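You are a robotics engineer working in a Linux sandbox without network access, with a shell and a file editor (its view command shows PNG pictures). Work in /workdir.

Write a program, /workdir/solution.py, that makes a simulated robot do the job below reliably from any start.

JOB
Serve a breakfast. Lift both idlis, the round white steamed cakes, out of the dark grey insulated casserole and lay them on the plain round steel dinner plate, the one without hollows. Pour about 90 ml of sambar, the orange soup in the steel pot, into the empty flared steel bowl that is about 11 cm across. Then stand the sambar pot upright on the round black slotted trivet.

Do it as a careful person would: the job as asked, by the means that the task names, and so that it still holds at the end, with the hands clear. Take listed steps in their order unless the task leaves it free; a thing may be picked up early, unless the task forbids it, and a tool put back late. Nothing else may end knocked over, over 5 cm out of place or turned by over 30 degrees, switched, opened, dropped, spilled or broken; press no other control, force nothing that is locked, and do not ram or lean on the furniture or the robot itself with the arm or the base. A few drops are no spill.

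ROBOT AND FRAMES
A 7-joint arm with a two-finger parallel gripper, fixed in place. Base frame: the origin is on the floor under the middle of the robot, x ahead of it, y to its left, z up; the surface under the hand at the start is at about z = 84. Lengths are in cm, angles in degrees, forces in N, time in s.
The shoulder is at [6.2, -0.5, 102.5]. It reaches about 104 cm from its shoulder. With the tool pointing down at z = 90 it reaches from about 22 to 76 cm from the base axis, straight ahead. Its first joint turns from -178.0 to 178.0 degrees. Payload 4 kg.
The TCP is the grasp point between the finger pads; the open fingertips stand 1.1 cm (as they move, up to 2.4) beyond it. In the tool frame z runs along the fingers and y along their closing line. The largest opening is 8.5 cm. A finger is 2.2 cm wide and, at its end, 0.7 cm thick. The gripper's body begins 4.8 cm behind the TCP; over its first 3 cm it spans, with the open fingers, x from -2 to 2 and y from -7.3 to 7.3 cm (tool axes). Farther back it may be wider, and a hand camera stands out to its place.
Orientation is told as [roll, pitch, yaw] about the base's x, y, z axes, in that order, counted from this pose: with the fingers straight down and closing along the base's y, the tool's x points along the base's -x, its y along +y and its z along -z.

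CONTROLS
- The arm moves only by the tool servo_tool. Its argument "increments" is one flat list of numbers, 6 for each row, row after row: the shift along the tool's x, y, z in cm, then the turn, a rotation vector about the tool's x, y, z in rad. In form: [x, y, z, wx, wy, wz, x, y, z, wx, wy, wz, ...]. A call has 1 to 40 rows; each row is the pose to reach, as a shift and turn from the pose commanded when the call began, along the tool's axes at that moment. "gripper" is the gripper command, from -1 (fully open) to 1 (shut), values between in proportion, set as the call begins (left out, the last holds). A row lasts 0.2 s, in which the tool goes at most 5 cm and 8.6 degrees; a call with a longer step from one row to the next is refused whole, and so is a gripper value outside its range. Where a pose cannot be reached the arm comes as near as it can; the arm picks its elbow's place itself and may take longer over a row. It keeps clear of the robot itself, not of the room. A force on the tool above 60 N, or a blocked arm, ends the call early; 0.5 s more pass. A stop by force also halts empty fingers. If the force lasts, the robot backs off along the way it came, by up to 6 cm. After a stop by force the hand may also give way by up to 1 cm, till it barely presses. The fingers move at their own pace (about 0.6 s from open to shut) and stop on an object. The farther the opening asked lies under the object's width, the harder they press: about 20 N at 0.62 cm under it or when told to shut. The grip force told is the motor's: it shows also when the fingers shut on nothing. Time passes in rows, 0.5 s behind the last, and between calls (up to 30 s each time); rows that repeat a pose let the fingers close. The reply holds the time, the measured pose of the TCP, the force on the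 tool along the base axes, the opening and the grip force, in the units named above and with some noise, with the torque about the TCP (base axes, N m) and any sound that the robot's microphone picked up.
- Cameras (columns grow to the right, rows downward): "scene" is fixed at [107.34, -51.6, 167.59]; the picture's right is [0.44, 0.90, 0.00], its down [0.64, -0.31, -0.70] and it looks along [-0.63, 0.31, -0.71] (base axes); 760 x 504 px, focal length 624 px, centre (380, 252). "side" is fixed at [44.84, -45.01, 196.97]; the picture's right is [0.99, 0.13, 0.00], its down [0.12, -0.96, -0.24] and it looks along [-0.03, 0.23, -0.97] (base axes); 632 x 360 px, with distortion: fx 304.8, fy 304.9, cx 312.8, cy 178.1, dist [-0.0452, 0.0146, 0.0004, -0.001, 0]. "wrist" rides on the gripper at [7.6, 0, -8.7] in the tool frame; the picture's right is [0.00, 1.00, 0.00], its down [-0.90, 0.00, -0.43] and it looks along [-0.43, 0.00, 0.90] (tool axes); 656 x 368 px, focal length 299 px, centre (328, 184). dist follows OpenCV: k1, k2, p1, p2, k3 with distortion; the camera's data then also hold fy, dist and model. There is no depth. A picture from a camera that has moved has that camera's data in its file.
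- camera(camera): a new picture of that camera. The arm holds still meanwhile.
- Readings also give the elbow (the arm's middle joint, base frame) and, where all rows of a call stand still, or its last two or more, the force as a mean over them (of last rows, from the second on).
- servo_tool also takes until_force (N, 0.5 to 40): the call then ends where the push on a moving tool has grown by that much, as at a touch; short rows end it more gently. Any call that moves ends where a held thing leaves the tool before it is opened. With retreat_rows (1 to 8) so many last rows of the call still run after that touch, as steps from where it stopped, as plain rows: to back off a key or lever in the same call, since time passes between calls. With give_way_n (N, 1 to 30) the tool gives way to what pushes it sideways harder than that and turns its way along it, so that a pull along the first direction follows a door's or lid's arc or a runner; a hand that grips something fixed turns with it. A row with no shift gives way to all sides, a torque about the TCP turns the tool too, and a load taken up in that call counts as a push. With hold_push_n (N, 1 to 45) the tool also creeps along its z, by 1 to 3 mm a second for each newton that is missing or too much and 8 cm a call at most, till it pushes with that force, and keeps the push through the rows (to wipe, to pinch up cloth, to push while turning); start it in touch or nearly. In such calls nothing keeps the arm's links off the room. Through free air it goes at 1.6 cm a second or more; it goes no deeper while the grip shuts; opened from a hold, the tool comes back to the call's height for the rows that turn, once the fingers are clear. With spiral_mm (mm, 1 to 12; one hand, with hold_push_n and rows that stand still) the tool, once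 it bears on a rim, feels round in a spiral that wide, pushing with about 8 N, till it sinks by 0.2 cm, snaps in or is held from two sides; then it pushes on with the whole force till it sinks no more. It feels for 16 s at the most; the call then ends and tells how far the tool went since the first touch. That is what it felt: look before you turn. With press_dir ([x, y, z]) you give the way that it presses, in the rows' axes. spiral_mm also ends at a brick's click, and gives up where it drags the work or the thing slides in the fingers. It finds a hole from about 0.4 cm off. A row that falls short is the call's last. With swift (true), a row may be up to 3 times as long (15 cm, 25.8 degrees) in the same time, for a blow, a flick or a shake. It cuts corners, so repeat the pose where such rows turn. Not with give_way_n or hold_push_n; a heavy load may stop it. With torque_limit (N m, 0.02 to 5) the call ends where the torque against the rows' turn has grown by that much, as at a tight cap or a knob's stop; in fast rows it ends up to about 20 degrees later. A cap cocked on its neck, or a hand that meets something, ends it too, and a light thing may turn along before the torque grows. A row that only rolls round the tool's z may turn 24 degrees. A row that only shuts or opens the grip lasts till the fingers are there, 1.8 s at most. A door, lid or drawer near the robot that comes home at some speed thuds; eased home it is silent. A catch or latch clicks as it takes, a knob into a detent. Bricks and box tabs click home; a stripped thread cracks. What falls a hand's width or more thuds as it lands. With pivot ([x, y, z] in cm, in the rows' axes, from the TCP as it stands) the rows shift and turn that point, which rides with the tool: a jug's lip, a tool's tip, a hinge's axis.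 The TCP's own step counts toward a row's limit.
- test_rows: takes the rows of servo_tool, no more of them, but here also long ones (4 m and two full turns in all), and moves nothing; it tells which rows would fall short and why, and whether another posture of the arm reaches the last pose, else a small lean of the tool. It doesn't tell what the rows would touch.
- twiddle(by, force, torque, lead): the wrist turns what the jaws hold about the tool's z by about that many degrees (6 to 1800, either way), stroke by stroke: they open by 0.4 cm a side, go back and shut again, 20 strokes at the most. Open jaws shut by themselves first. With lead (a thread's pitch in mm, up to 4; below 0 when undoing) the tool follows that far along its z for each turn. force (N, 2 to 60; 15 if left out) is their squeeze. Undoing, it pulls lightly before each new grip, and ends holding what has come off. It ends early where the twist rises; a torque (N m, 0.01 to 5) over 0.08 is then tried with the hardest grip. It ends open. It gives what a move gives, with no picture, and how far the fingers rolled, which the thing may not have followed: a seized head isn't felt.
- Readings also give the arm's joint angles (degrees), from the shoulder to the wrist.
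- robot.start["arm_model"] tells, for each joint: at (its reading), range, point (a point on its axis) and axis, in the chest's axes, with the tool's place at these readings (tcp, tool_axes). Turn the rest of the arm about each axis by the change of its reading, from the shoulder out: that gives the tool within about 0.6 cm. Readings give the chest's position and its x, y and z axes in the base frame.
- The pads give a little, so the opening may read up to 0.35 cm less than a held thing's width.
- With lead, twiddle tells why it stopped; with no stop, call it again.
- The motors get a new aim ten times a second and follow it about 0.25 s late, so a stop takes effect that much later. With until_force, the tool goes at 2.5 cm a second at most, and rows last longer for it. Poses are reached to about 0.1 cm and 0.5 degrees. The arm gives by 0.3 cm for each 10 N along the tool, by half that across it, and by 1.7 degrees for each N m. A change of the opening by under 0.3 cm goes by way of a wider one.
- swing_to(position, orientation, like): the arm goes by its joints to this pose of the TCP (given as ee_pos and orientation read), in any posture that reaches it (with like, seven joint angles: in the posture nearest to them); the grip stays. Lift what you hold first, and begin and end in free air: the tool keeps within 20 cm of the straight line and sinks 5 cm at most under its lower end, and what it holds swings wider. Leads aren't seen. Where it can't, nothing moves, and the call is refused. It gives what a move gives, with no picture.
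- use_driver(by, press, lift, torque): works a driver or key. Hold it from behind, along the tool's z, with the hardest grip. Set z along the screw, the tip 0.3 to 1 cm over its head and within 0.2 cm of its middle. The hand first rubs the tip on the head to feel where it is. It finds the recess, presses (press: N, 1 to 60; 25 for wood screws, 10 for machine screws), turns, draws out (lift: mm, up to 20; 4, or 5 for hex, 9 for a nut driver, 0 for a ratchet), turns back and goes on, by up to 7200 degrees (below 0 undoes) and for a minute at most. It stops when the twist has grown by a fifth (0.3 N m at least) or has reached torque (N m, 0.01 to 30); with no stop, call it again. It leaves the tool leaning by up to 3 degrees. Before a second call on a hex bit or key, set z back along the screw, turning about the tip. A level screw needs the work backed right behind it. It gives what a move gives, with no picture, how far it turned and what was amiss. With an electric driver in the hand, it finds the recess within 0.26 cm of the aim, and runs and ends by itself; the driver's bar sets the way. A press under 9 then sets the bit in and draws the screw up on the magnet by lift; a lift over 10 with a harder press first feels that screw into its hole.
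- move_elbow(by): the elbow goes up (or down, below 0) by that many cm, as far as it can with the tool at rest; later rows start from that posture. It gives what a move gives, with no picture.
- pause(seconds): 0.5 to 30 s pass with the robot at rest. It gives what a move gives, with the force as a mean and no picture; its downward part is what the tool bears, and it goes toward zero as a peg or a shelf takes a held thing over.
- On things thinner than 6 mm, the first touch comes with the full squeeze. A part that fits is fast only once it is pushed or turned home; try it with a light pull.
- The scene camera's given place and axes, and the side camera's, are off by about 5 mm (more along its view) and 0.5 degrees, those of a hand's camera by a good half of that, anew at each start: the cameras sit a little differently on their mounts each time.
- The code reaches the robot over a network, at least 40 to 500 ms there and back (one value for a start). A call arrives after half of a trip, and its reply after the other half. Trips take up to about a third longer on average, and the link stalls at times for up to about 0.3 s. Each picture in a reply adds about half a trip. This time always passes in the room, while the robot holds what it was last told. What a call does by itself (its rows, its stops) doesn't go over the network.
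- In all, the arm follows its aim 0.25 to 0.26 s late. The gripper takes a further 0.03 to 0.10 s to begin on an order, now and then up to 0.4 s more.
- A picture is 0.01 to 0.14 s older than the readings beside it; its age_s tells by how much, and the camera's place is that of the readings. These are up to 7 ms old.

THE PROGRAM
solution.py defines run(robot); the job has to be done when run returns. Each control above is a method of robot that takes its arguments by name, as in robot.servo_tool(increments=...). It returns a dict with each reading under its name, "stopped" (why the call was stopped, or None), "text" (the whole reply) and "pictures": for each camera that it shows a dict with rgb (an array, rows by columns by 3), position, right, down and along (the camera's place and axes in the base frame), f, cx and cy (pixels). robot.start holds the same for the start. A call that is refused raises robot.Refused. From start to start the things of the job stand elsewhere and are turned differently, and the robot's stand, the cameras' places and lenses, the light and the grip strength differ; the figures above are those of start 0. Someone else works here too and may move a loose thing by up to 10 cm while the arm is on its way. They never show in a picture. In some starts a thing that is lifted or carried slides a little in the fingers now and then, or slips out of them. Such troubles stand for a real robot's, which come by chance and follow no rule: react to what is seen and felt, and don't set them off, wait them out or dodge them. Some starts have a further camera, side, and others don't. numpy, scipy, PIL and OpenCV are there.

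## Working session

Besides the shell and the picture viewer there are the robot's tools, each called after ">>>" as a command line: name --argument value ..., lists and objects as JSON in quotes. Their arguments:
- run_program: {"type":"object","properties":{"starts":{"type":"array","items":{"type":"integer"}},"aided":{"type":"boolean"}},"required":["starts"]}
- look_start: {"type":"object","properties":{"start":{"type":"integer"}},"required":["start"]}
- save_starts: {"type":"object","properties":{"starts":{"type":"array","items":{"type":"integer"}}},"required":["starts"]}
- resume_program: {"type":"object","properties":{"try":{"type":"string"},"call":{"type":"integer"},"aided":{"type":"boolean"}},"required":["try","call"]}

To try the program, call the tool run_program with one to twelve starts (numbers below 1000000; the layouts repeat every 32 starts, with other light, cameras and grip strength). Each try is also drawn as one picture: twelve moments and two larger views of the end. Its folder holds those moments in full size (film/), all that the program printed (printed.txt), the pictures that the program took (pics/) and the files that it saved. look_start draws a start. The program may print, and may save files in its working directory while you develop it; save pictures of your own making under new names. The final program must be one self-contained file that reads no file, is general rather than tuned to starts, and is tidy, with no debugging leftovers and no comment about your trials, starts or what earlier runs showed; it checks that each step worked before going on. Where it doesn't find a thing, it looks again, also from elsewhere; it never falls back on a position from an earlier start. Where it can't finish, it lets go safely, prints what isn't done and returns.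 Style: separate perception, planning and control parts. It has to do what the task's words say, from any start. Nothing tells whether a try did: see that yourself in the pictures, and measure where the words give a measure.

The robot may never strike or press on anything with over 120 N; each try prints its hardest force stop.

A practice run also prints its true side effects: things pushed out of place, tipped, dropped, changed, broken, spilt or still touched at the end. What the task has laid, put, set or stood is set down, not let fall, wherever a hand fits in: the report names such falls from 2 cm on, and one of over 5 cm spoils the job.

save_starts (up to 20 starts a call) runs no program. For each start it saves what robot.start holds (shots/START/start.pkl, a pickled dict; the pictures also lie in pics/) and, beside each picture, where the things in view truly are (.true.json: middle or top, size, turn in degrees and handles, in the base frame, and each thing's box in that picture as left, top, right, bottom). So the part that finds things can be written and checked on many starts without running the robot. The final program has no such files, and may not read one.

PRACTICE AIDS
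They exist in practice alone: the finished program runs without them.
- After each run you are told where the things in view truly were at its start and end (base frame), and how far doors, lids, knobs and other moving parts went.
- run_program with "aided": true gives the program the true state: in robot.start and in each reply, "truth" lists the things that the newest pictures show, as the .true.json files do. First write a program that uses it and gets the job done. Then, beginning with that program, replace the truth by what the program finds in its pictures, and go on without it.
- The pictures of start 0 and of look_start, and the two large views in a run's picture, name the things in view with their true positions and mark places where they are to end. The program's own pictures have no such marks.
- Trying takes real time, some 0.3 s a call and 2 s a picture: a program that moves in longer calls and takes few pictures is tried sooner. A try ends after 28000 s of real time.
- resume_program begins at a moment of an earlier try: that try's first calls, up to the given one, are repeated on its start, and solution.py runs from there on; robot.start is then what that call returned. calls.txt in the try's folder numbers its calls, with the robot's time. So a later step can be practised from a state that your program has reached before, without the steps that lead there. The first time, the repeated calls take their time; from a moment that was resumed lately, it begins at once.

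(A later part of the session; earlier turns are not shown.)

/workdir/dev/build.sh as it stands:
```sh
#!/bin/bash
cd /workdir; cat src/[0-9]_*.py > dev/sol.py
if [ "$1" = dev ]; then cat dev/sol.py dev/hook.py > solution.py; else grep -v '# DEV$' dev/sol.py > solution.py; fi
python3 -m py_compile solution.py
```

>>> run_program --starts '[158,159,160,161,162,170,171,176,182,183,185,186]'

```text
start 158: the program ran to its end; ended at 637 s after 189 calls; force stops 0; side effects: none; picture: runs/026_start158/film.png
truly, at the start (base frame, cm): idli middle [65.9, -24.6, 86.5]; steel plate top [38.0, -44.0, 84.1], turned -90.0 degrees; idli middle [65.7, -33.5, 86.5]; sambar pot middle [40.8, 5.5, 89.4], turned -71.0 degrees; flared coffee bowl middle [53.7, 39.8, 86.7], turned -159.0 degrees; trivet top [31.8, -21.0, 85.8], turned 89.0 degrees; trivet middle [31.8, -21.0, 84.9], turned 89.0 degrees
truly, at the end (base frame, cm): idli middle [40.4, -47.6, 85.6]; steel plate top [38.0, -44.0, 84.1], turned -90.0 degrees; idli middle [35.7, -40.7, 85.6]; sambar pot middle [31.8, -21.0, 91.2], turned -120.0 degrees; flared coffee bowl middle [53.7, 39.8, 86.7], turned -159.0 degrees; trivet top [31.8, -21.0, 85.8], turned 89.0 degrees; trivet middle [31.8, -21.0, 84.9], turned 89.0 degrees; steel plate middle [38.0, -44.0, 85.1], turned -90.0 degrees
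The bowl holds 85 ml by weight, 88 ml by its level.
The breakfast is served.

start 159: the program ran to its end; ended at 658 s after 179 calls; force stops 0; side effects: none; picture: runs/026_start159/film.png
truly, at the start (base frame, cm): idli middle [70.9, -24.6, 86.5]; steel plate top [39.4, -57.4, 84.1], turned -77.0 degrees; idli middle [70.7, -33.5, 86.5]; sambar pot middle [41.2, 4.3, 89.4], turned -170.0 degrees; flared coffee bowl middle [52.6, 27.1, 86.7], turned -22.0 degrees; trivet top [37.5, -20.2, 85.8], turned 20.0 degrees; trivet middle [37.5, -20.2, 84.9], turned 20.0 degrees
truly, at the end (base frame, cm): idli middle [41.8, -61.0, 85.6]; steel plate top [39.4, -57.4, 84.1], turned -77.0 degrees; idli middle [37.4, -53.1, 85.6]; sambar pot middle [37.6, -20.1, 91.2], turned 149.0 degrees; flared coffee bowl middle [52.6, 27.1, 86.7], turned -22.0 degrees; trivet top [37.5, -20.2, 85.8], turned 20.0 degrees; trivet middle [37.5, -20.2, 84.9], turned 20.0 degrees
The bowl holds 87 ml by weight, 92 ml by its level.
The breakfast is served.

start 160: the program ran to its end; ended at 536 s after 162 calls; force stops 0; side effects: none; picture: runs/026_start160/film.png
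truly, at the start (base frame, cm): idli middle [70.9, -24.6, 86.5]; steel plate top [41.4, -58.0, 84.1], turned 86.0 degrees; idli middle [70.7, -33.5, 86.5]; sambar pot middle [49.9, 4.3, 89.4], turned 94.0 degrees; flared coffee bowl middle [51.5, 31.7, 86.7], turned 25.0 degrees; trivet top [37.1, -19.6, 85.8], turned 5.0 degrees; trivet middle [37.1, -19.6, 84.9], turned 5.0 degrees
truly, at the end (base frame, cm): idli middle [43.9, -61.9, 85.6]; steel plate top [41.4, -58.0, 84.1], turned 86.0 degrees; idli middle [38.9, -53.9, 85.6]; sambar pot middle [37.5, -19.6, 91.2], turned 54.0 degrees; flared coffee bowl middle [51.5, 31.7, 86.7], turned 25.0 degrees; trivet top [37.1, -19.6, 85.8], turned 5.0 degrees; trivet middle [37.1, -19.6, 84.9], turned 5.0 degrees
The bowl holds 86 ml by weight, 90 ml by its level.
The breakfast is served.

start 161: the program ran to its end; ended at 645 s after 188 calls; force stops 0; side effects: none; picture: runs/026_start161/film.png
truly, at the start (base frame, cm): idli middle [65.9, -24.6, 86.5]; steel plate top [37.3, -46.8, 84.1], turned 180.0 degrees; idli middle [65.7, -33.5, 86.5]; sambar pot middle [37.2, 6.9, 89.4], turned 90.0 degrees; flared coffee bowl middle [41.4, 45.3, 86.7], turned 97.0 degrees; trivet top [38.6, -19.1, 85.8], turned 167.0 degrees; trivet middle [38.6, -19.1, 84.9], turned 167.0 degrees; small idli plate middle [69.6, -2.1, 86.2], turned -90.0 degrees
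truly, at the end (base frame, cm): idli middle [39.8, -50.3, 85.6]; steel plate top [37.3, -46.8, 84.1], turned 180.0 degrees; idli middle [34.9, -43.5, 85.6]; sambar pot middle [39.1, -19.7, 91.2], turned 46.0 degrees; flared coffee bowl middle [41.4, 45.3, 86.7], turned 97.0 degrees; trivet top [38.6, -19.1, 85.8], turned 167.0 degrees; trivet middle [38.6, -19.1, 84.9], turned 167.0 degrees; insulated casserole middle [65.7, -29.1, 89.5], turned -90.0 degrees; steel plate middle [37.3, -46.8, 85.1], turned 180.0 degrees
The bowl holds 95 ml by weight, 96 ml by its level.
The breakfast is served.

start 162: the program ran to its end; ended at 624 s after 175 calls; force stops 0; side effects: none; picture: runs/026_start162/film.png
truly, at the start (base frame, cm): idli middle [60.9, -19.6, 86.5]; steel plate top [29.6, -44.4, 84.1], turned -104.0 degrees; idli middle [60.7, -28.5, 86.5]; sambar pot middle [37.6, 11.1, 89.4], turned 77.0 degrees; flared coffee bowl middle [55.4, 32.5, 86.7], turned 165.0 degrees; trivet top [25.5, -13.5, 85.8], turned -171.0 degrees; trivet middle [25.5, -13.5, 84.9], turned -171.0 degrees; insulated casserole middle [60.7, -24.1, 89.5], turned -90.0 degrees; small idli plate middle [64.6, 2.9, 86.2], turned -90.0 degrees
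truly, at the end (base frame, cm): idli middle [31.6, -48.2, 85.6]; steel plate top [29.6, -44.4, 84.1], turned -104.0 degrees; idli middle [28.0, -40.9, 85.6]; sambar pot middle [25.7, -13.7, 91.2], turned 20.0 degrees; flared coffee bowl middle [55.4, 32.5, 86.7], turned 165.0 degrees; trivet top [25.5, -13.5, 85.8], turned -171.0 degrees; trivet middle [25.5, -13.5, 84.9], turned -171.0 degrees; steel plate middle [29.6, -44.4, 85.1], turned -104.0 degrees; insulated casserole middle [60.7, -24.1, 89.5], turned -90.0 degrees
The bowl holds 87 ml by weight, 94 ml by its level.
The breakfast is served.

start 170: the program ran to its end; ended at 588 s after 165 calls; force stops 0; side effects: none; picture: runs/026_start170/film.png
truly, at the start (base frame, cm): idli middle [65.9, -24.6, 86.5]; steel plate top [33.7, -48.2, 84.1], turned -87.0 degrees; idli middle [65.7, -33.5, 86.5]; sambar pot middle [37.2, 9.9, 89.4], turned -153.0 degrees; flared coffee bowl middle [59.6, 19.7, 86.7], turned 76.0 degrees; trivet top [36.0, -19.0, 85.8], turned -90.0 degrees
truly, at the end (base frame, cm): idli middle [35.7, -52.1, 85.6]; steel plate top [33.7, -48.2, 84.1], turned -87.0 degrees; idli middle [31.8, -44.8, 85.6]; sambar pot middle [36.3, -19.5, 91.2], turned -174.0 degrees; flared coffee bowl middle [59.6, 19.7, 86.7], turned 76.0 degrees; trivet top [36.0, -19.0, 85.8], turned -90.0 degrees; trivet middle [36.0, -19.0, 84.9], turned -90.0 degrees; steel plate middle [33.7, -48.2, 85.1], turned -87.0 degrees; insulated casserole middle [65.7, -29.1, 89.5], turned -90.0 degrees
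The bowl holds 86 ml by weight, 92 ml by its level.
The breakfast is served.

start 171: the program ran to its end; ended at 550 s after 166 calls; force stops 0; side effects: none; picture: runs/026_start171/film.png
truly, at the start (base frame, cm): idli middle [65.9, -24.6, 86.5]; steel plate top [32.1, -44.8, 84.1], turned -89.0 degrees; idli middle [65.7, -33.5, 86.5]; sambar pot middle [31.5, 2.1, 89.4], turned -85.0 degrees; flared coffee bowl middle [44.6, 24.0, 86.7], turned 169.0 degrees; trivet top [36.0, -19.0, 85.8], turned -90.0 degrees; trivet middle [36.0, -19.0, 84.9], turned -90.0 degrees; small idli plate middle [69.6, -2.1, 86.2], turned -90.0 degrees
truly, at the end (base frame, cm): idli middle [34.1, -48.7, 85.6]; steel plate top [32.1, -44.8, 84.1], turned -89.0 degrees; idli middle [30.2, -41.5, 85.6]; sambar pot middle [36.2, -19.2, 91.2], turned -122.0 degrees; flared coffee bowl middle [44.6, 24.0, 86.7], turned 169.0 degrees; trivet top [36.0, -19.0, 85.8], turned -90.0 degrees; trivet middle [36.0, -19.0, 84.9], turned -90.0 degrees; steel plate middle [32.1, -44.8, 85.1], turned -89.0 degrees; insulated casserole middle [65.7, -29.1, 89.5], turned -90.0 degrees
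The bowl holds 91 ml by weight, 102 ml by its level.
The breakfast is served.

start 176: the program ran to its end; ended at 658 s after 179 calls; force stops 0; side effects: none; picture: runs/026_start176/film.png
truly, at the start (base frame, cm): idli middle [65.9, -24.6, 86.5]; steel plate top [34.5, -55.2, 84.1], turned 86.0 degrees; idli middle [65.7, -33.5, 86.5]; sambar pot middle [37.1, 10.9, 89.4], turned -78.0 degrees; flared coffee bowl middle [41.8, 30.9, 86.7], turned 3.0 degrees; trivet top [36.0, -19.0, 85.8], turned -90.0 degrees; trivet middle [36.0, -19.0, 84.9], turned -90.0 degrees
truly, at the end (base frame, cm): idli middle [36.1, -59.1, 85.6]; steel plate top [34.5, -55.2, 84.1], turned 86.0 degrees; idli middle [32.8, -51.9, 85.6]; sambar pot middle [36.3, -19.8, 91.2], turned -132.0 degrees; flared coffee bowl middle [41.8, 30.9, 86.7], turned 3.0 degrees; trivet top [36.0, -19.0, 85.8], turned -90.0 degrees; trivet middle [36.0, -19.0, 84.9], turned -90.0 degrees; insulated casserole middle [65.7, -29.1, 89.5], turned -90.0 degrees
The bowl holds 91 ml by weight, 92 ml by its level.
The breakfast is served.

start 182: the program ran to its end; ended at 611 s after 170 calls; force stops 0; side effects: none; picture: runs/026_start182/film.png
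truly, at the start (base frame, cm): idli middle [65.9, -24.6, 86.5]; steel plate top [33.9, -53.4, 84.1], turned 102.0 degrees; idli middle [65.7, -33.5, 86.5]; sambar pot middle [37.5, 2.4, 89.4], turned -99.0 degrees; flared coffee bowl middle [53.5, 26.5, 86.7], turned -165.0 degrees; trivet top [36.0, -19.0, 85.8], turned -90.0 degrees; trivet middle [36.0, -19.0, 84.9], turned -90.0 degrees
truly, at the end (base frame, cm): idli middle [36.0, -57.1, 85.6]; steel plate top [33.9, -53.4, 84.1], turned 102.0 degrees; idli middle [32.1, -49.9, 85.6]; sambar pot middle [35.8, -18.9, 91.2], turned -86.0 degrees; flared coffee bowl middle [53.5, 26.5, 86.7], turned -165.0 degrees; trivet top [36.0, -19.0, 85.8], turned -90.0 degrees; trivet middle [36.0, -19.0, 84.9], turned -90.0 degrees; insulated casserole middle [65.7, -29.1, 89.5], turned -90.0 degrees
truly, parts that move: top drawer slides from 0 (shut) to 465 (open) mm: 0 at the start, 0 to 0 on the way, 0 at the end
The bowl holds 93 ml by weight, 101 ml by its level.
The breakfast is served.

start 183: the program ran to its end; ended at 605 s after 173 calls; force stops 0; side effects: none; picture: runs/026_start183/film.png
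truly, at the start (base frame, cm): idli middle [70.9, -19.6, 86.5]; steel plate top [39.0, -37.1, 84.1], turned 0.0 degrees; idli middle [70.7, -28.5, 86.5]; sambar pot middle [46.2, 11.3, 89.4], turned 178.0 degrees; flared coffee bowl middle [64.1, 31.0, 86.7], turned 34.0 degrees; trivet top [41.0, -14.0, 85.8], turned -90.0 degrees; trivet middle [41.0, -14.0, 84.9], turned -90.0 degrees
truly, at the end (base frame, cm): idli middle [41.8, -40.4, 85.6]; steel plate top [39.0, -37.1, 84.1], turned 0.0 degrees; idli middle [36.4, -34.3, 85.6]; sambar pot middle [41.3, -14.0, 91.2], turned 145.0 degrees; flared coffee bowl middle [64.1, 31.0, 86.7], turned 34.0 degrees; trivet top [41.0, -14.0, 85.8], turned -90.0 degrees; trivet middle [41.0, -14.0, 84.9], turned -90.0 degrees; steel plate middle [39.0, -37.1, 85.1], turned 0.0 degrees; insulated casserole middle [70.7, -24.1, 89.5], turned -90.0 degrees
truly, parts that move: top drawer slides from 0 (shut) to 465 (open) mm: 0 at the start, 0 to 0 on the way, 0 at the end
The bowl holds 88 ml by weight, 87 ml by its level.
The breakfast is served.

start 185: the program ran to its end; ended at 641 s after 183 calls; force stops 0; side effects: none; picture: runs/026_start185/film.png
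truly, at the start (base frame, cm): idli middle [65.9, -29.6, 86.5]; steel plate top [33.2, -62.5, 84.1], turned 92.0 degrees; idli middle [65.7, -38.5, 86.5]; sambar pot middle [40.1, 1.4, 89.4], turned -165.0 degrees; flared coffee bowl middle [39.9, 23.7, 86.7], turned 50.0 degrees; trivet top [36.3, -30.0, 85.8], turned 33.0 degrees; trivet middle [36.3, -30.0, 84.9], turned 33.0 degrees; insulated casserole middle [65.7, -34.1, 89.5], turned -90.0 degrees; small idli plate middle [69.6, -7.1, 86.2], turned -90.0 degrees
truly, at the end (base frame, cm): idli middle [35.4, -66.5, 85.6]; steel plate top [33.2, -62.5, 84.1], turned 92.0 degrees; idli middle [31.7, -59.1, 85.6]; sambar pot middle [36.1, -29.9, 91.2], turned 147.0 degrees; flared coffee bowl middle [39.9, 23.7, 86.7], turned 50.0 degrees; trivet top [36.3, -30.0, 85.8], turned 33.0 degrees; trivet middle [36.3, -30.0, 84.9], turned 33.0 degrees; insulated casserole middle [65.7, -34.1, 89.5], turned -90.0 degrees
The bowl holds 96 ml by weight, 85 ml by its level.
The breakfast is served.

start 186: the program ran to its end; ended at 540 s after 166 calls; force stops 0; side effects: none; picture: runs/026_start186/film.png
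truly, at the start (base frame, cm): idli middle [65.9, -29.6, 86.5]; steel plate top [38.0, -49.0, 84.1], turned -90.0 degrees; idli middle [65.7, -38.5, 86.5]; sambar pot middle [45.4, 19.3, 89.4], turned -95.0 degrees; flared coffee bowl middle [42.1, 38.3, 86.7], turned 76.0 degrees; trivet top [31.3, -24.4, 85.8], turned 81.0 degrees; trivet middle [31.3, -24.4, 84.9], turned 81.0 degrees; insulated casserole middle [65.7, -34.1, 89.5], turned -90.0 degrees; small idli plate middle [69.6, -7.1, 86.2], turned -90.0 degrees
truly, at the end (base frame, cm): idli middle [40.3, -52.6, 85.6]; steel plate top [38.0, -49.0, 84.1], turned -90.0 degrees; idli middle [36.0, -45.8, 85.6]; sambar pot middle [31.4, -24.5, 91.2], turned -168.0 degrees; flared coffee bowl middle [42.1, 38.3, 86.7], turned 76.0 degrees; trivet top [31.3, -24.4, 85.8], turned 81.0 degrees; trivet middle [31.3, -24.4, 84.9], turned 81.0 degrees; steel plate middle [38.0, -49.0, 85.1], turned -90.0 degrees
truly, parts that move: top drawer slides from 0 (shut) to 465 (open) mm: 0 at the start, 0 to 0 on the way, 0 at the end; second drawer slides from 0 (shut) to 465 (open) mm: 0 at the start, 0 to 0 on the way, 0 at the end
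The bowl holds 88 ml by weight, 91 ml by its level.
The breakfast is served.
```

```bash
cd /workdir; cat > dev/ends.py <<'E'
import glob,sys,cv2,numpy as np
rows=[]
for d in sorted(glob.glob(sys.argv[1])):
    end=cv2.imread(sorted(glob.glob(d+'/film/*.png'))[-1]); W=sorted(glob.glob(d+'/pics/*_wrist.png'))
    bowl=cv2.imread(W[-5])[40:330,160:500] if len(W)>5 else np.zeros((10,10,3),np.uint8)
    a=cv2.resize(end,(330,220),interpolation=cv2.INTER_AREA); b=cv2.resize(bowl,(200,220*200//258*0+220),interpolation=cv2.INTER_AREA)
    im=np.hstack([a,b]); cv2.putText(im,d.split('start')[-1],(4,18),0,.6,(0,255,0),2); rows.append(im)
while len(rows)%3: rows.append(rows[0]*0)
cv2.imwrite('/workdir/dev/t.jpg',np.vstack([np.hstack(rows[i:i+3]) for i in range(0,len(rows),3)]))
E
python3 dev/ends.py 'runs/02[56]_*'; grep -il "refus" runs/02[56]*/calls.txt; for d in runs/02[56]_*; do echo -n "$(ls $d/pics | grep -c side.png) "; done
```

```text
4 2 4 3 3 2 6 3 2 3 2 2 3 2 
```

View /workdir/dev/t.jpg

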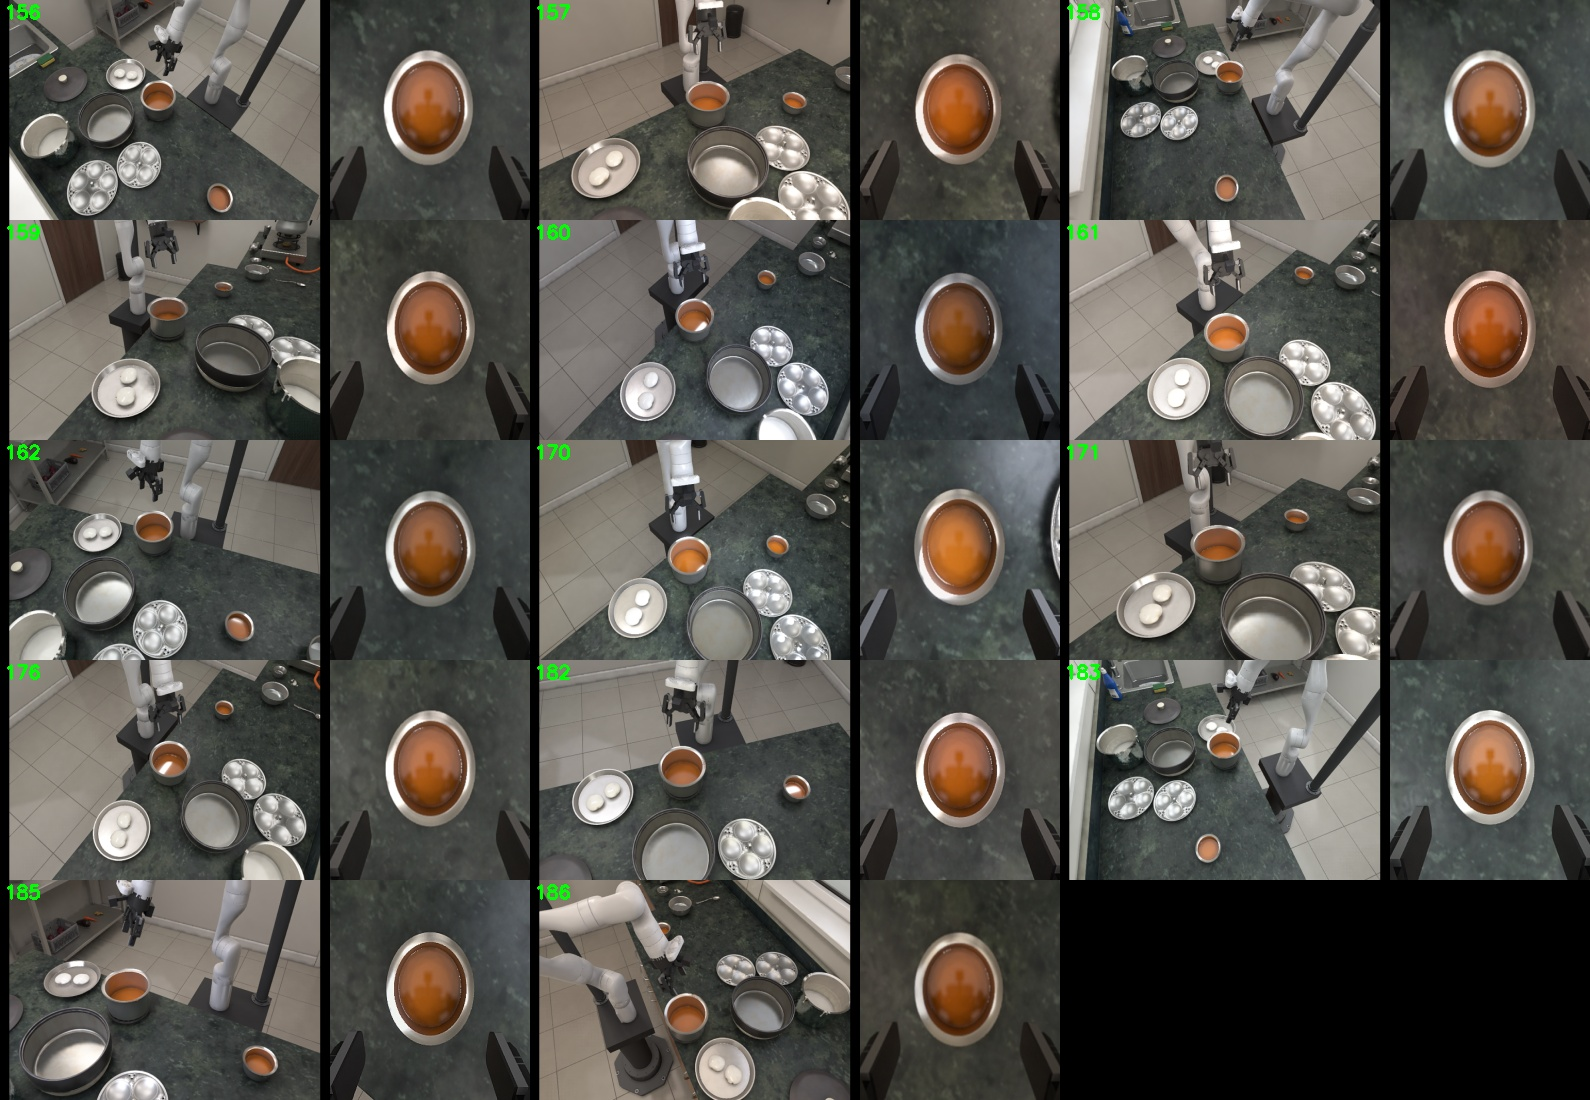

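>>> run_program --starts '[32003,32036,32069,32102,32135,32168,32201,32236,32269,32302,32335,32369]'

```text
start 32003: the program ran to its end; ended at 571 s after 173 calls; force stops 0; side effects: none; picture: runs/027_start32003/film.png
truly, at the start (base frame, cm): idli middle [65.9, -24.6, 86.5]; steel plate top [34.3, -43.1, 84.1], turned 0.0 degrees; idli middle [65.7, -33.5, 86.5]; sambar pot middle [44.5, 4.2, 89.4], turned -82.0 degrees; flared coffee bowl middle [39.9, 29.6, 86.7], turned -19.0 degrees; trivet top [37.9, -18.6, 85.8], turned -172.0 degrees; trivet middle [37.9, -18.6, 84.9], turned -172.0 degrees; small idli plate middle [69.6, -2.1, 86.2], turned -90.0 degrees
truly, at the end (base frame, cm): idli middle [36.6, -46.7, 85.6]; steel plate top [34.3, -43.1, 84.1], turned 0.0 degrees; idli middle [32.1, -39.7, 85.6]; sambar pot middle [37.9, -18.6, 91.2], turned -118.0 degrees; flared coffee bowl middle [39.9, 29.6, 86.7], turned -19.0 degrees; trivet top [37.9, -18.6, 85.8], turned -172.0 degrees; trivet middle [37.9, -18.6, 84.9], turned -172.0 degrees; steel plate middle [34.3, -43.1, 85.1], turned 0.0 degrees; insulated casserole middle [65.7, -29.1, 89.5], turned -90.0 degrees
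The bowl holds 89 ml by weight, 90 ml by its level.
The breakfast is served.

start 32036: the program ran to its end; ended at 705 s after 204 calls; force stops 0; side effects: none; picture: runs/027_start32036/film.png
truly, at the start (base frame, cm): idli middle [70.9, -24.6, 86.5]; steel plate top [38.8, -45.7, 84.1], turned 10.0 degrees; idli middle [70.7, -33.5, 86.5]; sambar pot middle [47.3, 7.9, 89.4], turned 40.0 degrees; flared coffee bowl middle [57.6, 33.2, 86.7], turned 47.0 degrees; trivet top [39.8, -18.8, 85.8], turned 173.0 degrees; trivet middle [39.8, -18.8, 84.9], turned 173.0 degrees
truly, at the end (base frame, cm): idli middle [41.1, -49.2, 85.6]; steel plate top [38.8, -45.7, 84.1], turned 10.0 degrees; idli middle [36.2, -41.8, 85.6]; sambar pot middle [39.7, -19.0, 91.2], turned 3.0 degrees; flared coffee bowl middle [57.6, 33.2, 86.7], turned 47.0 degrees; trivet top [39.8, -18.8, 85.8], turned 173.0 degrees; trivet middle [39.8, -18.8, 84.9], turned 173.0 degrees; steel plate middle [38.8, -45.7, 85.1], turned 10.0 degrees; insulated casserole middle [70.7, -29.1, 89.5], turned -90.0 degrees
truly, parts that move: top drawer slides from 0 (shut) to 465 (open) mm: 0 at the start, 0 to 0 on the way, 0 at the end
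Going on after a disturbance: the pot met something.
The bowl holds 90 ml by weight, 89 ml by its level.
The breakfast is served.

start 32069: the program ran to its end; ended at 648 s after 190 calls; force stops 0; side effects: none; picture: runs/027_start32069/film.png
truly, at the start (base frame, cm): idli middle [60.9, -24.6, 86.5]; steel plate top [33.0, -44.0, 84.1], turned -90.0 degrees; idli middle [60.7, -33.5, 86.5]; sambar pot middle [27.6, 5.6, 89.4], turned 65.0 degrees; flared coffee bowl middle [24.2, 47.2, 86.7], turned -72.0 degrees; trivet top [31.0, -19.0, 85.8], turned -90.0 degrees
truly, at the end (base frame, cm): idli middle [35.4, -47.5, 85.6]; steel plate top [33.0, -44.0, 84.1], turned -90.0 degrees; idli middle [31.0, -40.5, 85.6]; sambar pot middle [31.0, -19.0, 91.2], turned 3.0 degrees; flared coffee bowl middle [24.2, 47.2, 86.7], turned -72.0 degrees; trivet top [31.0, -19.0, 85.8], turned -90.0 degrees; trivet middle [31.0, -19.0, 84.9], turned -90.0 degrees; steel plate middle [33.0, -44.0, 85.1], turned -90.0 degrees; insulated casserole middle [60.7, -29.1, 89.5], turned -90.0 degrees
truly, parts that move: top drawer slides from 0 (shut) to 465 (open) mm: 0 at the start, 0 to 0 on the way, 0 at the end; second drawer slides from 0 (shut) to 465 (open) mm: 0 at the start, 0 to 0 on the way, 0 at the end
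The bowl holds 93 ml by weight, 93 ml by its level.
The breakfast is served.

start 32102: the program ran to its end; ended at 671 s after 186 calls; force stops 0; side effects: none; picture: runs/027_start32102/film.png
truly, at the start (base frame, cm): idli middle [65.9, -19.6, 86.5]; steel plate top [36.1, -51.8, 84.1], turned -96.0 degrees; idli middle [65.7, -28.5, 86.5]; sambar pot middle [35.5, 8.2, 89.4], turned 13.0 degrees; flared coffee bowl middle [42.1, 50.7, 86.7], turned 63.0 degrees; trivet top [36.0, -14.0, 85.8], turned -90.0 degrees
truly, at the end (base frame, cm): idli middle [38.7, -55.1, 85.6]; steel plate top [36.1, -51.8, 84.1], turned -96.0 degrees; idli middle [33.9, -48.4, 85.6]; sambar pot middle [36.0, -14.1, 91.2], turned -30.0 degrees; flared coffee bowl middle [42.1, 50.7, 86.7], turned 63.0 degrees; trivet top [36.0, -14.0, 85.8], turned -90.0 degrees; trivet middle [36.0, -14.0, 84.9], turned -90.0 degrees; insulated casserole middle [65.7, -24.1, 89.5], turned -90.0 degrees
The bowl holds 88 ml by weight, 84 ml by its level.
The breakfast is served.

start 32135: the program ran to its end; ended at 566 s after 172 calls; force stops 0; side effects: none; picture: runs/027_start32135/film.png
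truly, at the start (base frame, cm): idli middle [65.9, -24.6, 86.5]; steel plate top [34.7, -59.9, 84.1], turned 9.0 degrees; idli middle [65.7, -33.5, 86.5]; sambar pot middle [43.3, 8.2, 89.4], turned -180.0 degrees; flared coffee bowl middle [33.8, 45.6, 86.7], turned 96.0 degrees; trivet top [31.5, -14.6, 85.8], turned -70.0 degrees; trivet middle [31.5, -14.6, 84.9], turned -70.0 degrees; steel plate middle [34.7, -59.9, 85.1], turned 9.0 degrees
truly, at the end (base frame, cm): idli middle [36.2, -63.5, 85.6]; steel plate top [34.7, -59.9, 84.1], turned 9.0 degrees; idli middle [32.9, -56.0, 85.6]; sambar pot middle [31.7, -14.9, 91.2], turned 136.0 degrees; flared coffee bowl middle [33.8, 45.6, 86.7], turned 96.0 degrees; trivet top [31.5, -14.6, 85.8], turned -70.0 degrees; trivet middle [31.5, -14.6, 84.9], turned -70.0 degrees
The bowl holds 90 ml by weight, 95 ml by its level.
The breakfast is served.

start 32168: the program ran to its end; ended at 550 s after 168 calls; force stops 0; side effects: none; picture: runs/027_start32168/film.png
truly, at the start (base frame, cm): idli middle [65.9, -24.6, 86.5]; steel plate top [38.0, -44.0, 84.1], turned -90.0 degrees; idli middle [65.7, -33.5, 86.5]; sambar pot middle [44.3, 5.4, 89.4], turned -171.0 degrees; flared coffee bowl middle [43.4, 30.9, 86.7], turned 74.0 degrees; trivet top [36.0, -19.0, 85.8], turned -90.0 degrees; trivet middle [36.0, -19.0, 84.9], turned -90.0 degrees; small idli plate middle [69.6, -2.1, 86.2], turned -90.0 degrees; insulated casserole middle [65.7, -29.1, 89.5], turned -90.0 degrees
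truly, at the end (base frame, cm): idli middle [40.5, -47.6, 85.6]; steel plate top [38.0, -44.0, 84.1], turned -90.0 degrees; idli middle [35.8, -41.0, 85.6]; sambar pot middle [36.3, -19.4, 91.2], turned 145.0 degrees; flared coffee bowl middle [43.4, 30.9, 86.7], turned 74.0 degrees; trivet top [36.0, -19.0, 85.8], turned -90.0 degrees; trivet middle [36.0, -19.0, 84.9], turned -90.0 degrees; steel plate middle [38.0, -44.0, 85.1], turned -90.0 degrees; insulated casserole middle [65.7, -29.1, 89.5], turned -90.0 degrees
The bowl holds 102 ml by weight, 103 ml by its level.
The breakfast is served.

start 32201: the program ran to its end; ended at 561 s after 172 calls; force stops 0; side effects: none; picture: runs/027_start32201/film.png
truly, at the start (base frame, cm): idli middle [60.9, -19.6, 86.5]; steel plate top [28.5, -44.6, 84.1], turned 175.0 degrees; idli middle [60.7, -28.5, 86.5]; sambar pot middle [29.1, 15.5, 89.4], turned 28.0 degrees; flared coffee bowl middle [36.5, 43.1, 86.7], turned 63.0 degrees; trivet top [28.7, -14.4, 85.8], turned 175.0 degrees; trivet middle [28.7, -14.4, 84.9], turned 175.0 degrees; small idli plate middle [64.6, 2.9, 86.2], turned -90.0 degrees
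truly, at the end (base frame, cm): idli middle [30.2, -48.4, 85.6]; steel plate top [28.5, -44.6, 84.1], turned 175.0 degrees; idli middle [26.7, -41.1, 85.6]; sambar pot middle [28.7, -14.5, 91.2], turned -38.0 degrees; flared coffee bowl middle [36.5, 43.1, 86.7], turned 63.0 degrees; trivet top [28.7, -14.4, 85.8], turned 175.0 degrees; trivet middle [28.7, -14.4, 84.9], turned 175.0 degrees; insulated casserole middle [60.7, -24.1, 89.5], turned -90.0 degrees; steel plate middle [28.5, -44.6, 85.1], turned 175.0 degrees
The bowl holds 86 ml by weight, 85 ml by its level.
The breakfast is served.

start 32236: the program ran to its end; ended at 652 s after 189 calls; force stops 0; side effects: none; picture: runs/027_start32236/film.png
truly, at the start (base frame, cm): idli middle [70.9, -24.6, 86.5]; steel plate top [43.0, -44.0, 84.1], turned -90.0 degrees; idli middle [70.7, -33.5, 86.5]; sambar pot middle [51.2, 5.3, 89.4], turned 82.0 degrees; flared coffee bowl middle [44.7, 46.8, 86.7], turned -1.0 degrees; trivet top [37.0, -18.3, 85.8], turned 170.0 degrees; trivet middle [37.0, -18.3, 84.9], turned 170.0 degrees; steel plate middle [43.0, -44.0, 85.1], turned -90.0 degrees
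truly, at the end (base frame, cm): idli middle [45.8, -47.2, 85.6]; steel plate top [43.0, -44.0, 84.1], turned -90.0 degrees; idli middle [40.0, -40.2, 85.6]; sambar pot middle [37.3, -18.7, 91.2], turned 42.0 degrees; flared coffee bowl middle [44.7, 46.8, 86.7], turned -1.0 degrees; trivet top [37.0, -18.3, 85.8], turned 170.0 degrees; trivet middle [37.0, -18.3, 84.9], turned 170.0 degrees; steel plate middle [43.0, -44.0, 85.1], turned -90.0 degrees
truly, parts that move: top drawer slides from 0 (shut) to 465 (open) mm: 0 at the start, 0 to 0 on the way, 0 at the end; second drawer slides from 0 (shut) to 465 (open) mm: 0 at the start, 0 to 0 on the way, 0 at the end
The bowl holds 95 ml by weight, 90 ml by its level.
The breakfast is served.

start 32269: the program ran to its end; ended at 559 s after 169 calls; force stops 0; side effects: none; picture: runs/027_start32269/film.png
truly, at the start (base frame, cm): idli middle [65.9, -24.6, 86.5]; steel plate top [35.1, -53.0, 84.1], turned 100.0 degrees; idli middle [65.7, -33.5, 86.5]; sambar pot middle [45.7, 6.1, 89.4], turned -83.0 degrees; flared coffee bowl middle [33.1, 32.4, 86.7], turned 38.0 degrees; trivet top [34.5, -23.1, 85.8], turned 87.0 degrees; trivet middle [34.5, -23.1, 84.9], turned 87.0 degrees
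truly, at the end (base frame, cm): idli middle [37.4, -56.7, 85.6]; steel plate top [35.1, -53.0, 84.1], turned 100.0 degrees; idli middle [33.2, -49.6, 85.6]; sambar pot middle [34.8, -23.1, 91.2], turned -132.0 degrees; flared coffee bowl middle [33.1, 32.4, 86.7], turned 38.0 degrees; trivet top [34.5, -23.1, 85.8], turned 87.0 degrees; trivet middle [34.5, -23.1, 84.9], turned 87.0 degrees; insulated casserole middle [65.7, -29.1, 89.5], turned -90.0 degrees; steel plate middle [35.1, -53.0, 85.1], turned 100.0 degrees
The bowl holds 88 ml by weight, 92 ml by its level.
The breakfast is served.

start 32302: the program ran to its end; ended at 556 s after 166 calls; force stops 0; side effects: none; picture: runs/027_start32302/film.png
truly, at the start (base frame, cm): idli middle [70.9, -29.6, 86.5]; steel plate top [38.3, -48.6, 84.1], turned -5.0 degrees; idli middle [70.7, -38.5, 86.5]; sambar pot middle [45.4, 2.6, 89.4], turned 168.0 degrees; flared coffee bowl middle [35.3, 25.4, 86.7], turned 96.0 degrees; trivet top [41.0, -24.0, 85.8], turned -90.0 degrees; trivet middle [41.0, -24.0, 84.9], turned -90.0 degrees; steel plate middle [38.3, -48.6, 85.1], turned -5.0 degrees; insulated casserole middle [70.7, -34.1, 89.5], turned -90.0 degrees
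truly, at the end (base frame, cm): idli middle [40.6, -52.1, 85.6]; steel plate top [38.3, -48.6, 84.1], turned -5.0 degrees; idli middle [36.0, -44.6, 85.6]; sambar pot middle [41.5, -24.3, 91.2], turned 127.0 degrees; flared coffee bowl middle [35.3, 25.4, 86.7], turned 96.0 degrees; trivet top [41.0, -24.0, 85.8], turned -90.0 degrees; trivet middle [41.0, -24.0, 84.9], turned -90.0 degrees; steel plate middle [38.3, -48.6, 85.1], turned -5.0 degrees; insulated casserole middle [70.7, -34.1, 89.5], turned -90.0 degrees
truly, parts that move: top drawer slides from 0 (shut) to 465 (open) mm: 0 at the start, 0 to 0 on the way, 0 at the end
The bowl holds 86 ml by weight, 87 ml by its level.
The breakfast is served.

start 32335: the program ran to its end; ended at 608 s after 187 calls; force stops 0; side effects: none; picture: runs/027_start32335/film.png
truly, at the start (base frame, cm): idli middle [65.9, -29.6, 86.5]; steel plate top [35.7, -57.2, 84.1], turned 172.0 degrees; idli middle [65.7, -38.5, 86.5]; sambar pot middle [42.3, 0.2, 89.4], turned -139.0 degrees; flared coffee bowl middle [44.2, 43.1, 86.7], turned 90.0 degrees; trivet top [36.0, -24.0, 85.8], turned -90.0 degrees; trivet middle [36.0, -24.0, 84.9], turned -90.0 degrees
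truly, at the end (base frame, cm): idli middle [37.9, -61.1, 85.6]; steel plate top [35.7, -57.2, 84.1], turned 172.0 degrees; idli middle [34.1, -54.1, 85.6]; sambar pot middle [36.2, -24.2, 91.2], turned 180.0 degrees; flared coffee bowl middle [44.2, 43.1, 86.7], turned 90.0 degrees; trivet top [36.0, -24.0, 85.8], turned -90.0 degrees; trivet middle [36.0, -24.0, 84.9], turned -90.0 degrees; insulated casserole middle [65.7, -34.1, 89.5], turned -90.0 degrees
The bowl holds 89 ml by weight, 92 ml by its level.
The breakfast is served.

start 32369: the program ran to its end; ended at 545 s after 167 calls; force stops 0; side effects: none; picture: runs/027_start32369/film.png
truly, at the start (base frame, cm): idli middle [70.9, -24.6, 86.5]; steel plate top [39.8, -52.5, 84.1], turned 180.0 degrees; idli middle [70.7, -33.5, 86.5]; sambar pot middle [47.8, 5.1, 89.4], turned -31.0 degrees; flared coffee bowl middle [53.8, 31.3, 86.7], turned 33.0 degrees; trivet top [41.0, -19.0, 85.8], turned -90.0 degrees; trivet middle [41.0, -19.0, 84.9], turned -90.0 degrees; insulated casserole middle [70.7, -29.1, 89.5], turned -90.0 degrees; steel plate middle [39.8, -52.5, 85.1], turned 180.0 degrees
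truly, at the end (base frame, cm): idli middle [42.3, -55.9, 85.6]; steel plate top [39.8, -52.5, 84.1], turned 180.0 degrees; idli middle [37.2, -48.2, 85.6]; sambar pot middle [41.2, -18.8, 91.2], turned -69.0 degrees; flared coffee bowl middle [53.8, 31.3, 86.7], turned 33.0 degrees; trivet top [41.0, -19.0, 85.8], turned -90.0 degrees; trivet middle [41.0, -19.0, 84.9], turned -90.0 degrees; insulated casserole middle [70.7, -29.1, 89.5], turned -90.0 degrees
The bowl holds 87 ml by weight, 93 ml by its level.
The breakfast is served.
```

```bash
cd /workdir; python3 dev/ends.py 'runs/027_*'; dev/build.sh dev
```

```text
(no output)
```

View /workdir/dev/t.jpg

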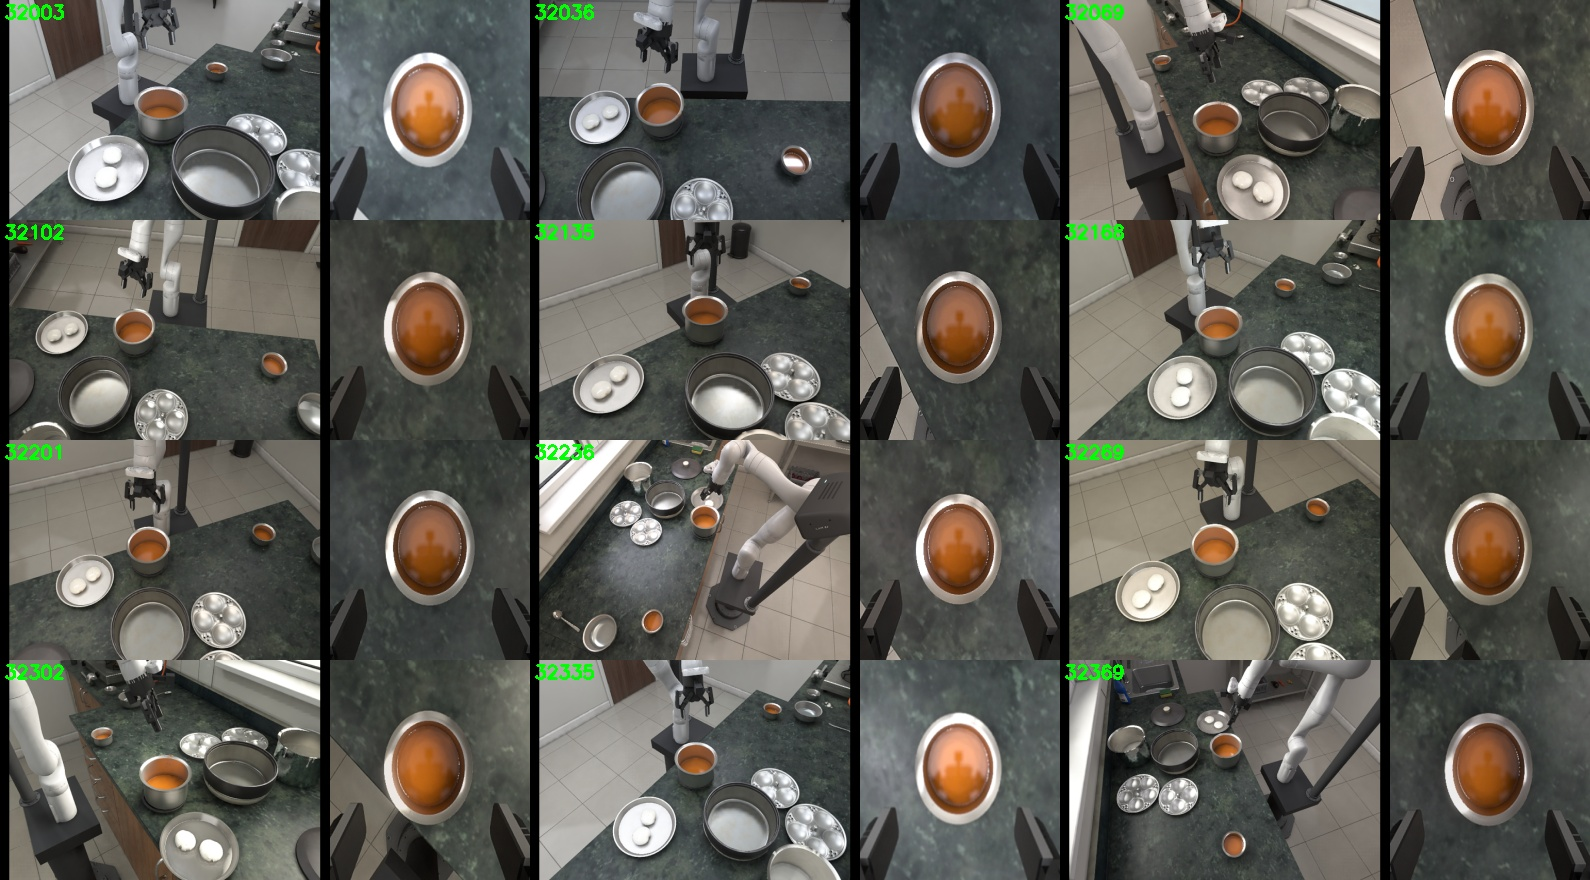

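>>> run_program --starts '[32036,32168]' --aided true

```text
start 32036: the program ran to its end; ended at 595 s after 165 calls; force stops 0; side effects: none; picture: runs/028_start32036/film.png
truly, at the start (base frame, cm): idli middle [70.9, -24.6, 86.5]; steel plate top [38.8, -45.7, 84.1], turned 10.0 degrees; idli middle [70.7, -33.5, 86.5]; sambar pot middle [47.3, 7.9, 89.4], turned 40.0 degrees; flared coffee bowl middle [57.6, 33.2, 86.7], turned 47.0 degrees; trivet top [39.8, -18.8, 85.8], turned 173.0 degrees; trivet middle [39.8, -18.8, 84.9], turned 173.0 degrees
truly, at the end (base frame, cm): idli middle [41.1, -49.4, 85.6]; steel plate top [38.8, -45.7, 84.1], turned 10.0 degrees; idli middle [36.4, -41.9, 85.6]; sambar pot middle [39.8, -19.0, 91.2], turned 0.0 degrees; flared coffee bowl middle [57.6, 33.2, 86.7], turned 47.0 degrees; trivet top [39.8, -18.8, 85.8], turned 173.0 degrees; trivet middle [39.8, -18.8, 84.9], turned 173.0 degrees; steel plate middle [38.8, -45.7, 85.1], turned 10.0 degrees; insulated casserole middle [70.7, -29.1, 89.5], turned -90.0 degrees
truly, parts that move: top drawer slides from 0 (shut) to 465 (open) mm: 0 at the start, 0 to 0 on the way, 0 at the end
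The bowl holds 85 ml by weight, 90 ml by its level.
The breakfast is served.

start 32168: the program ran to its end; ended at 580 s after 172 calls; force stops 0; side effects: none; picture: runs/028_start32168/film.png
truly, at the start (base frame, cm): idli middle [65.9, -24.6, 86.5]; steel plate top [38.0, -44.0, 84.1], turned -90.0 degrees; idli middle [65.7, -33.5, 86.5]; sambar pot middle [44.3, 5.4, 89.4], turned -171.0 degrees; flared coffee bowl middle [43.4, 30.9, 86.7], turned 74.0 degrees; trivet top [36.0, -19.0, 85.8], turned -90.0 degrees; trivet middle [36.0, -19.0, 84.9], turned -90.0 degrees; small idli plate middle [69.6, -2.1, 86.2], turned -90.0 degrees; insulated casserole middle [65.7, -29.1, 89.5], turned -90.0 degrees
truly, at the end (base frame, cm): idli middle [40.6, -47.7, 85.6]; steel plate top [38.0, -44.0, 84.1], turned -90.0 degrees; idli middle [35.6, -41.0, 85.6]; sambar pot middle [36.0, -19.3, 91.2], turned 146.0 degrees; flared coffee bowl middle [43.4, 30.9, 86.7], turned 74.0 degrees; trivet top [36.0, -19.0, 85.8], turned -90.0 degrees; trivet middle [36.0, -19.0, 84.9], turned -90.0 degrees; steel plate middle [38.0, -44.0, 85.1], turned -90.0 degrees; insulated casserole middle [65.7, -29.1, 89.5], turned -90.0 degrees
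The bowl holds 88 ml by weight, 91 ml by its level.
The breakfast is served.
```

```bash
cd /workdir && dev/build.sh && cmp solution.py dev/final_candidate.py && echo SAME && grep -n -i -E "DEV|_Spy|truth|open\(|imwrite|pickle|trace" solution.py | head; wc solution.py; ls runs | tail -5
```

```text
SAME
 1182  6519 56155 solution.py
027_start32302
027_start32335
027_start32369
028_start32036
028_start32168
```

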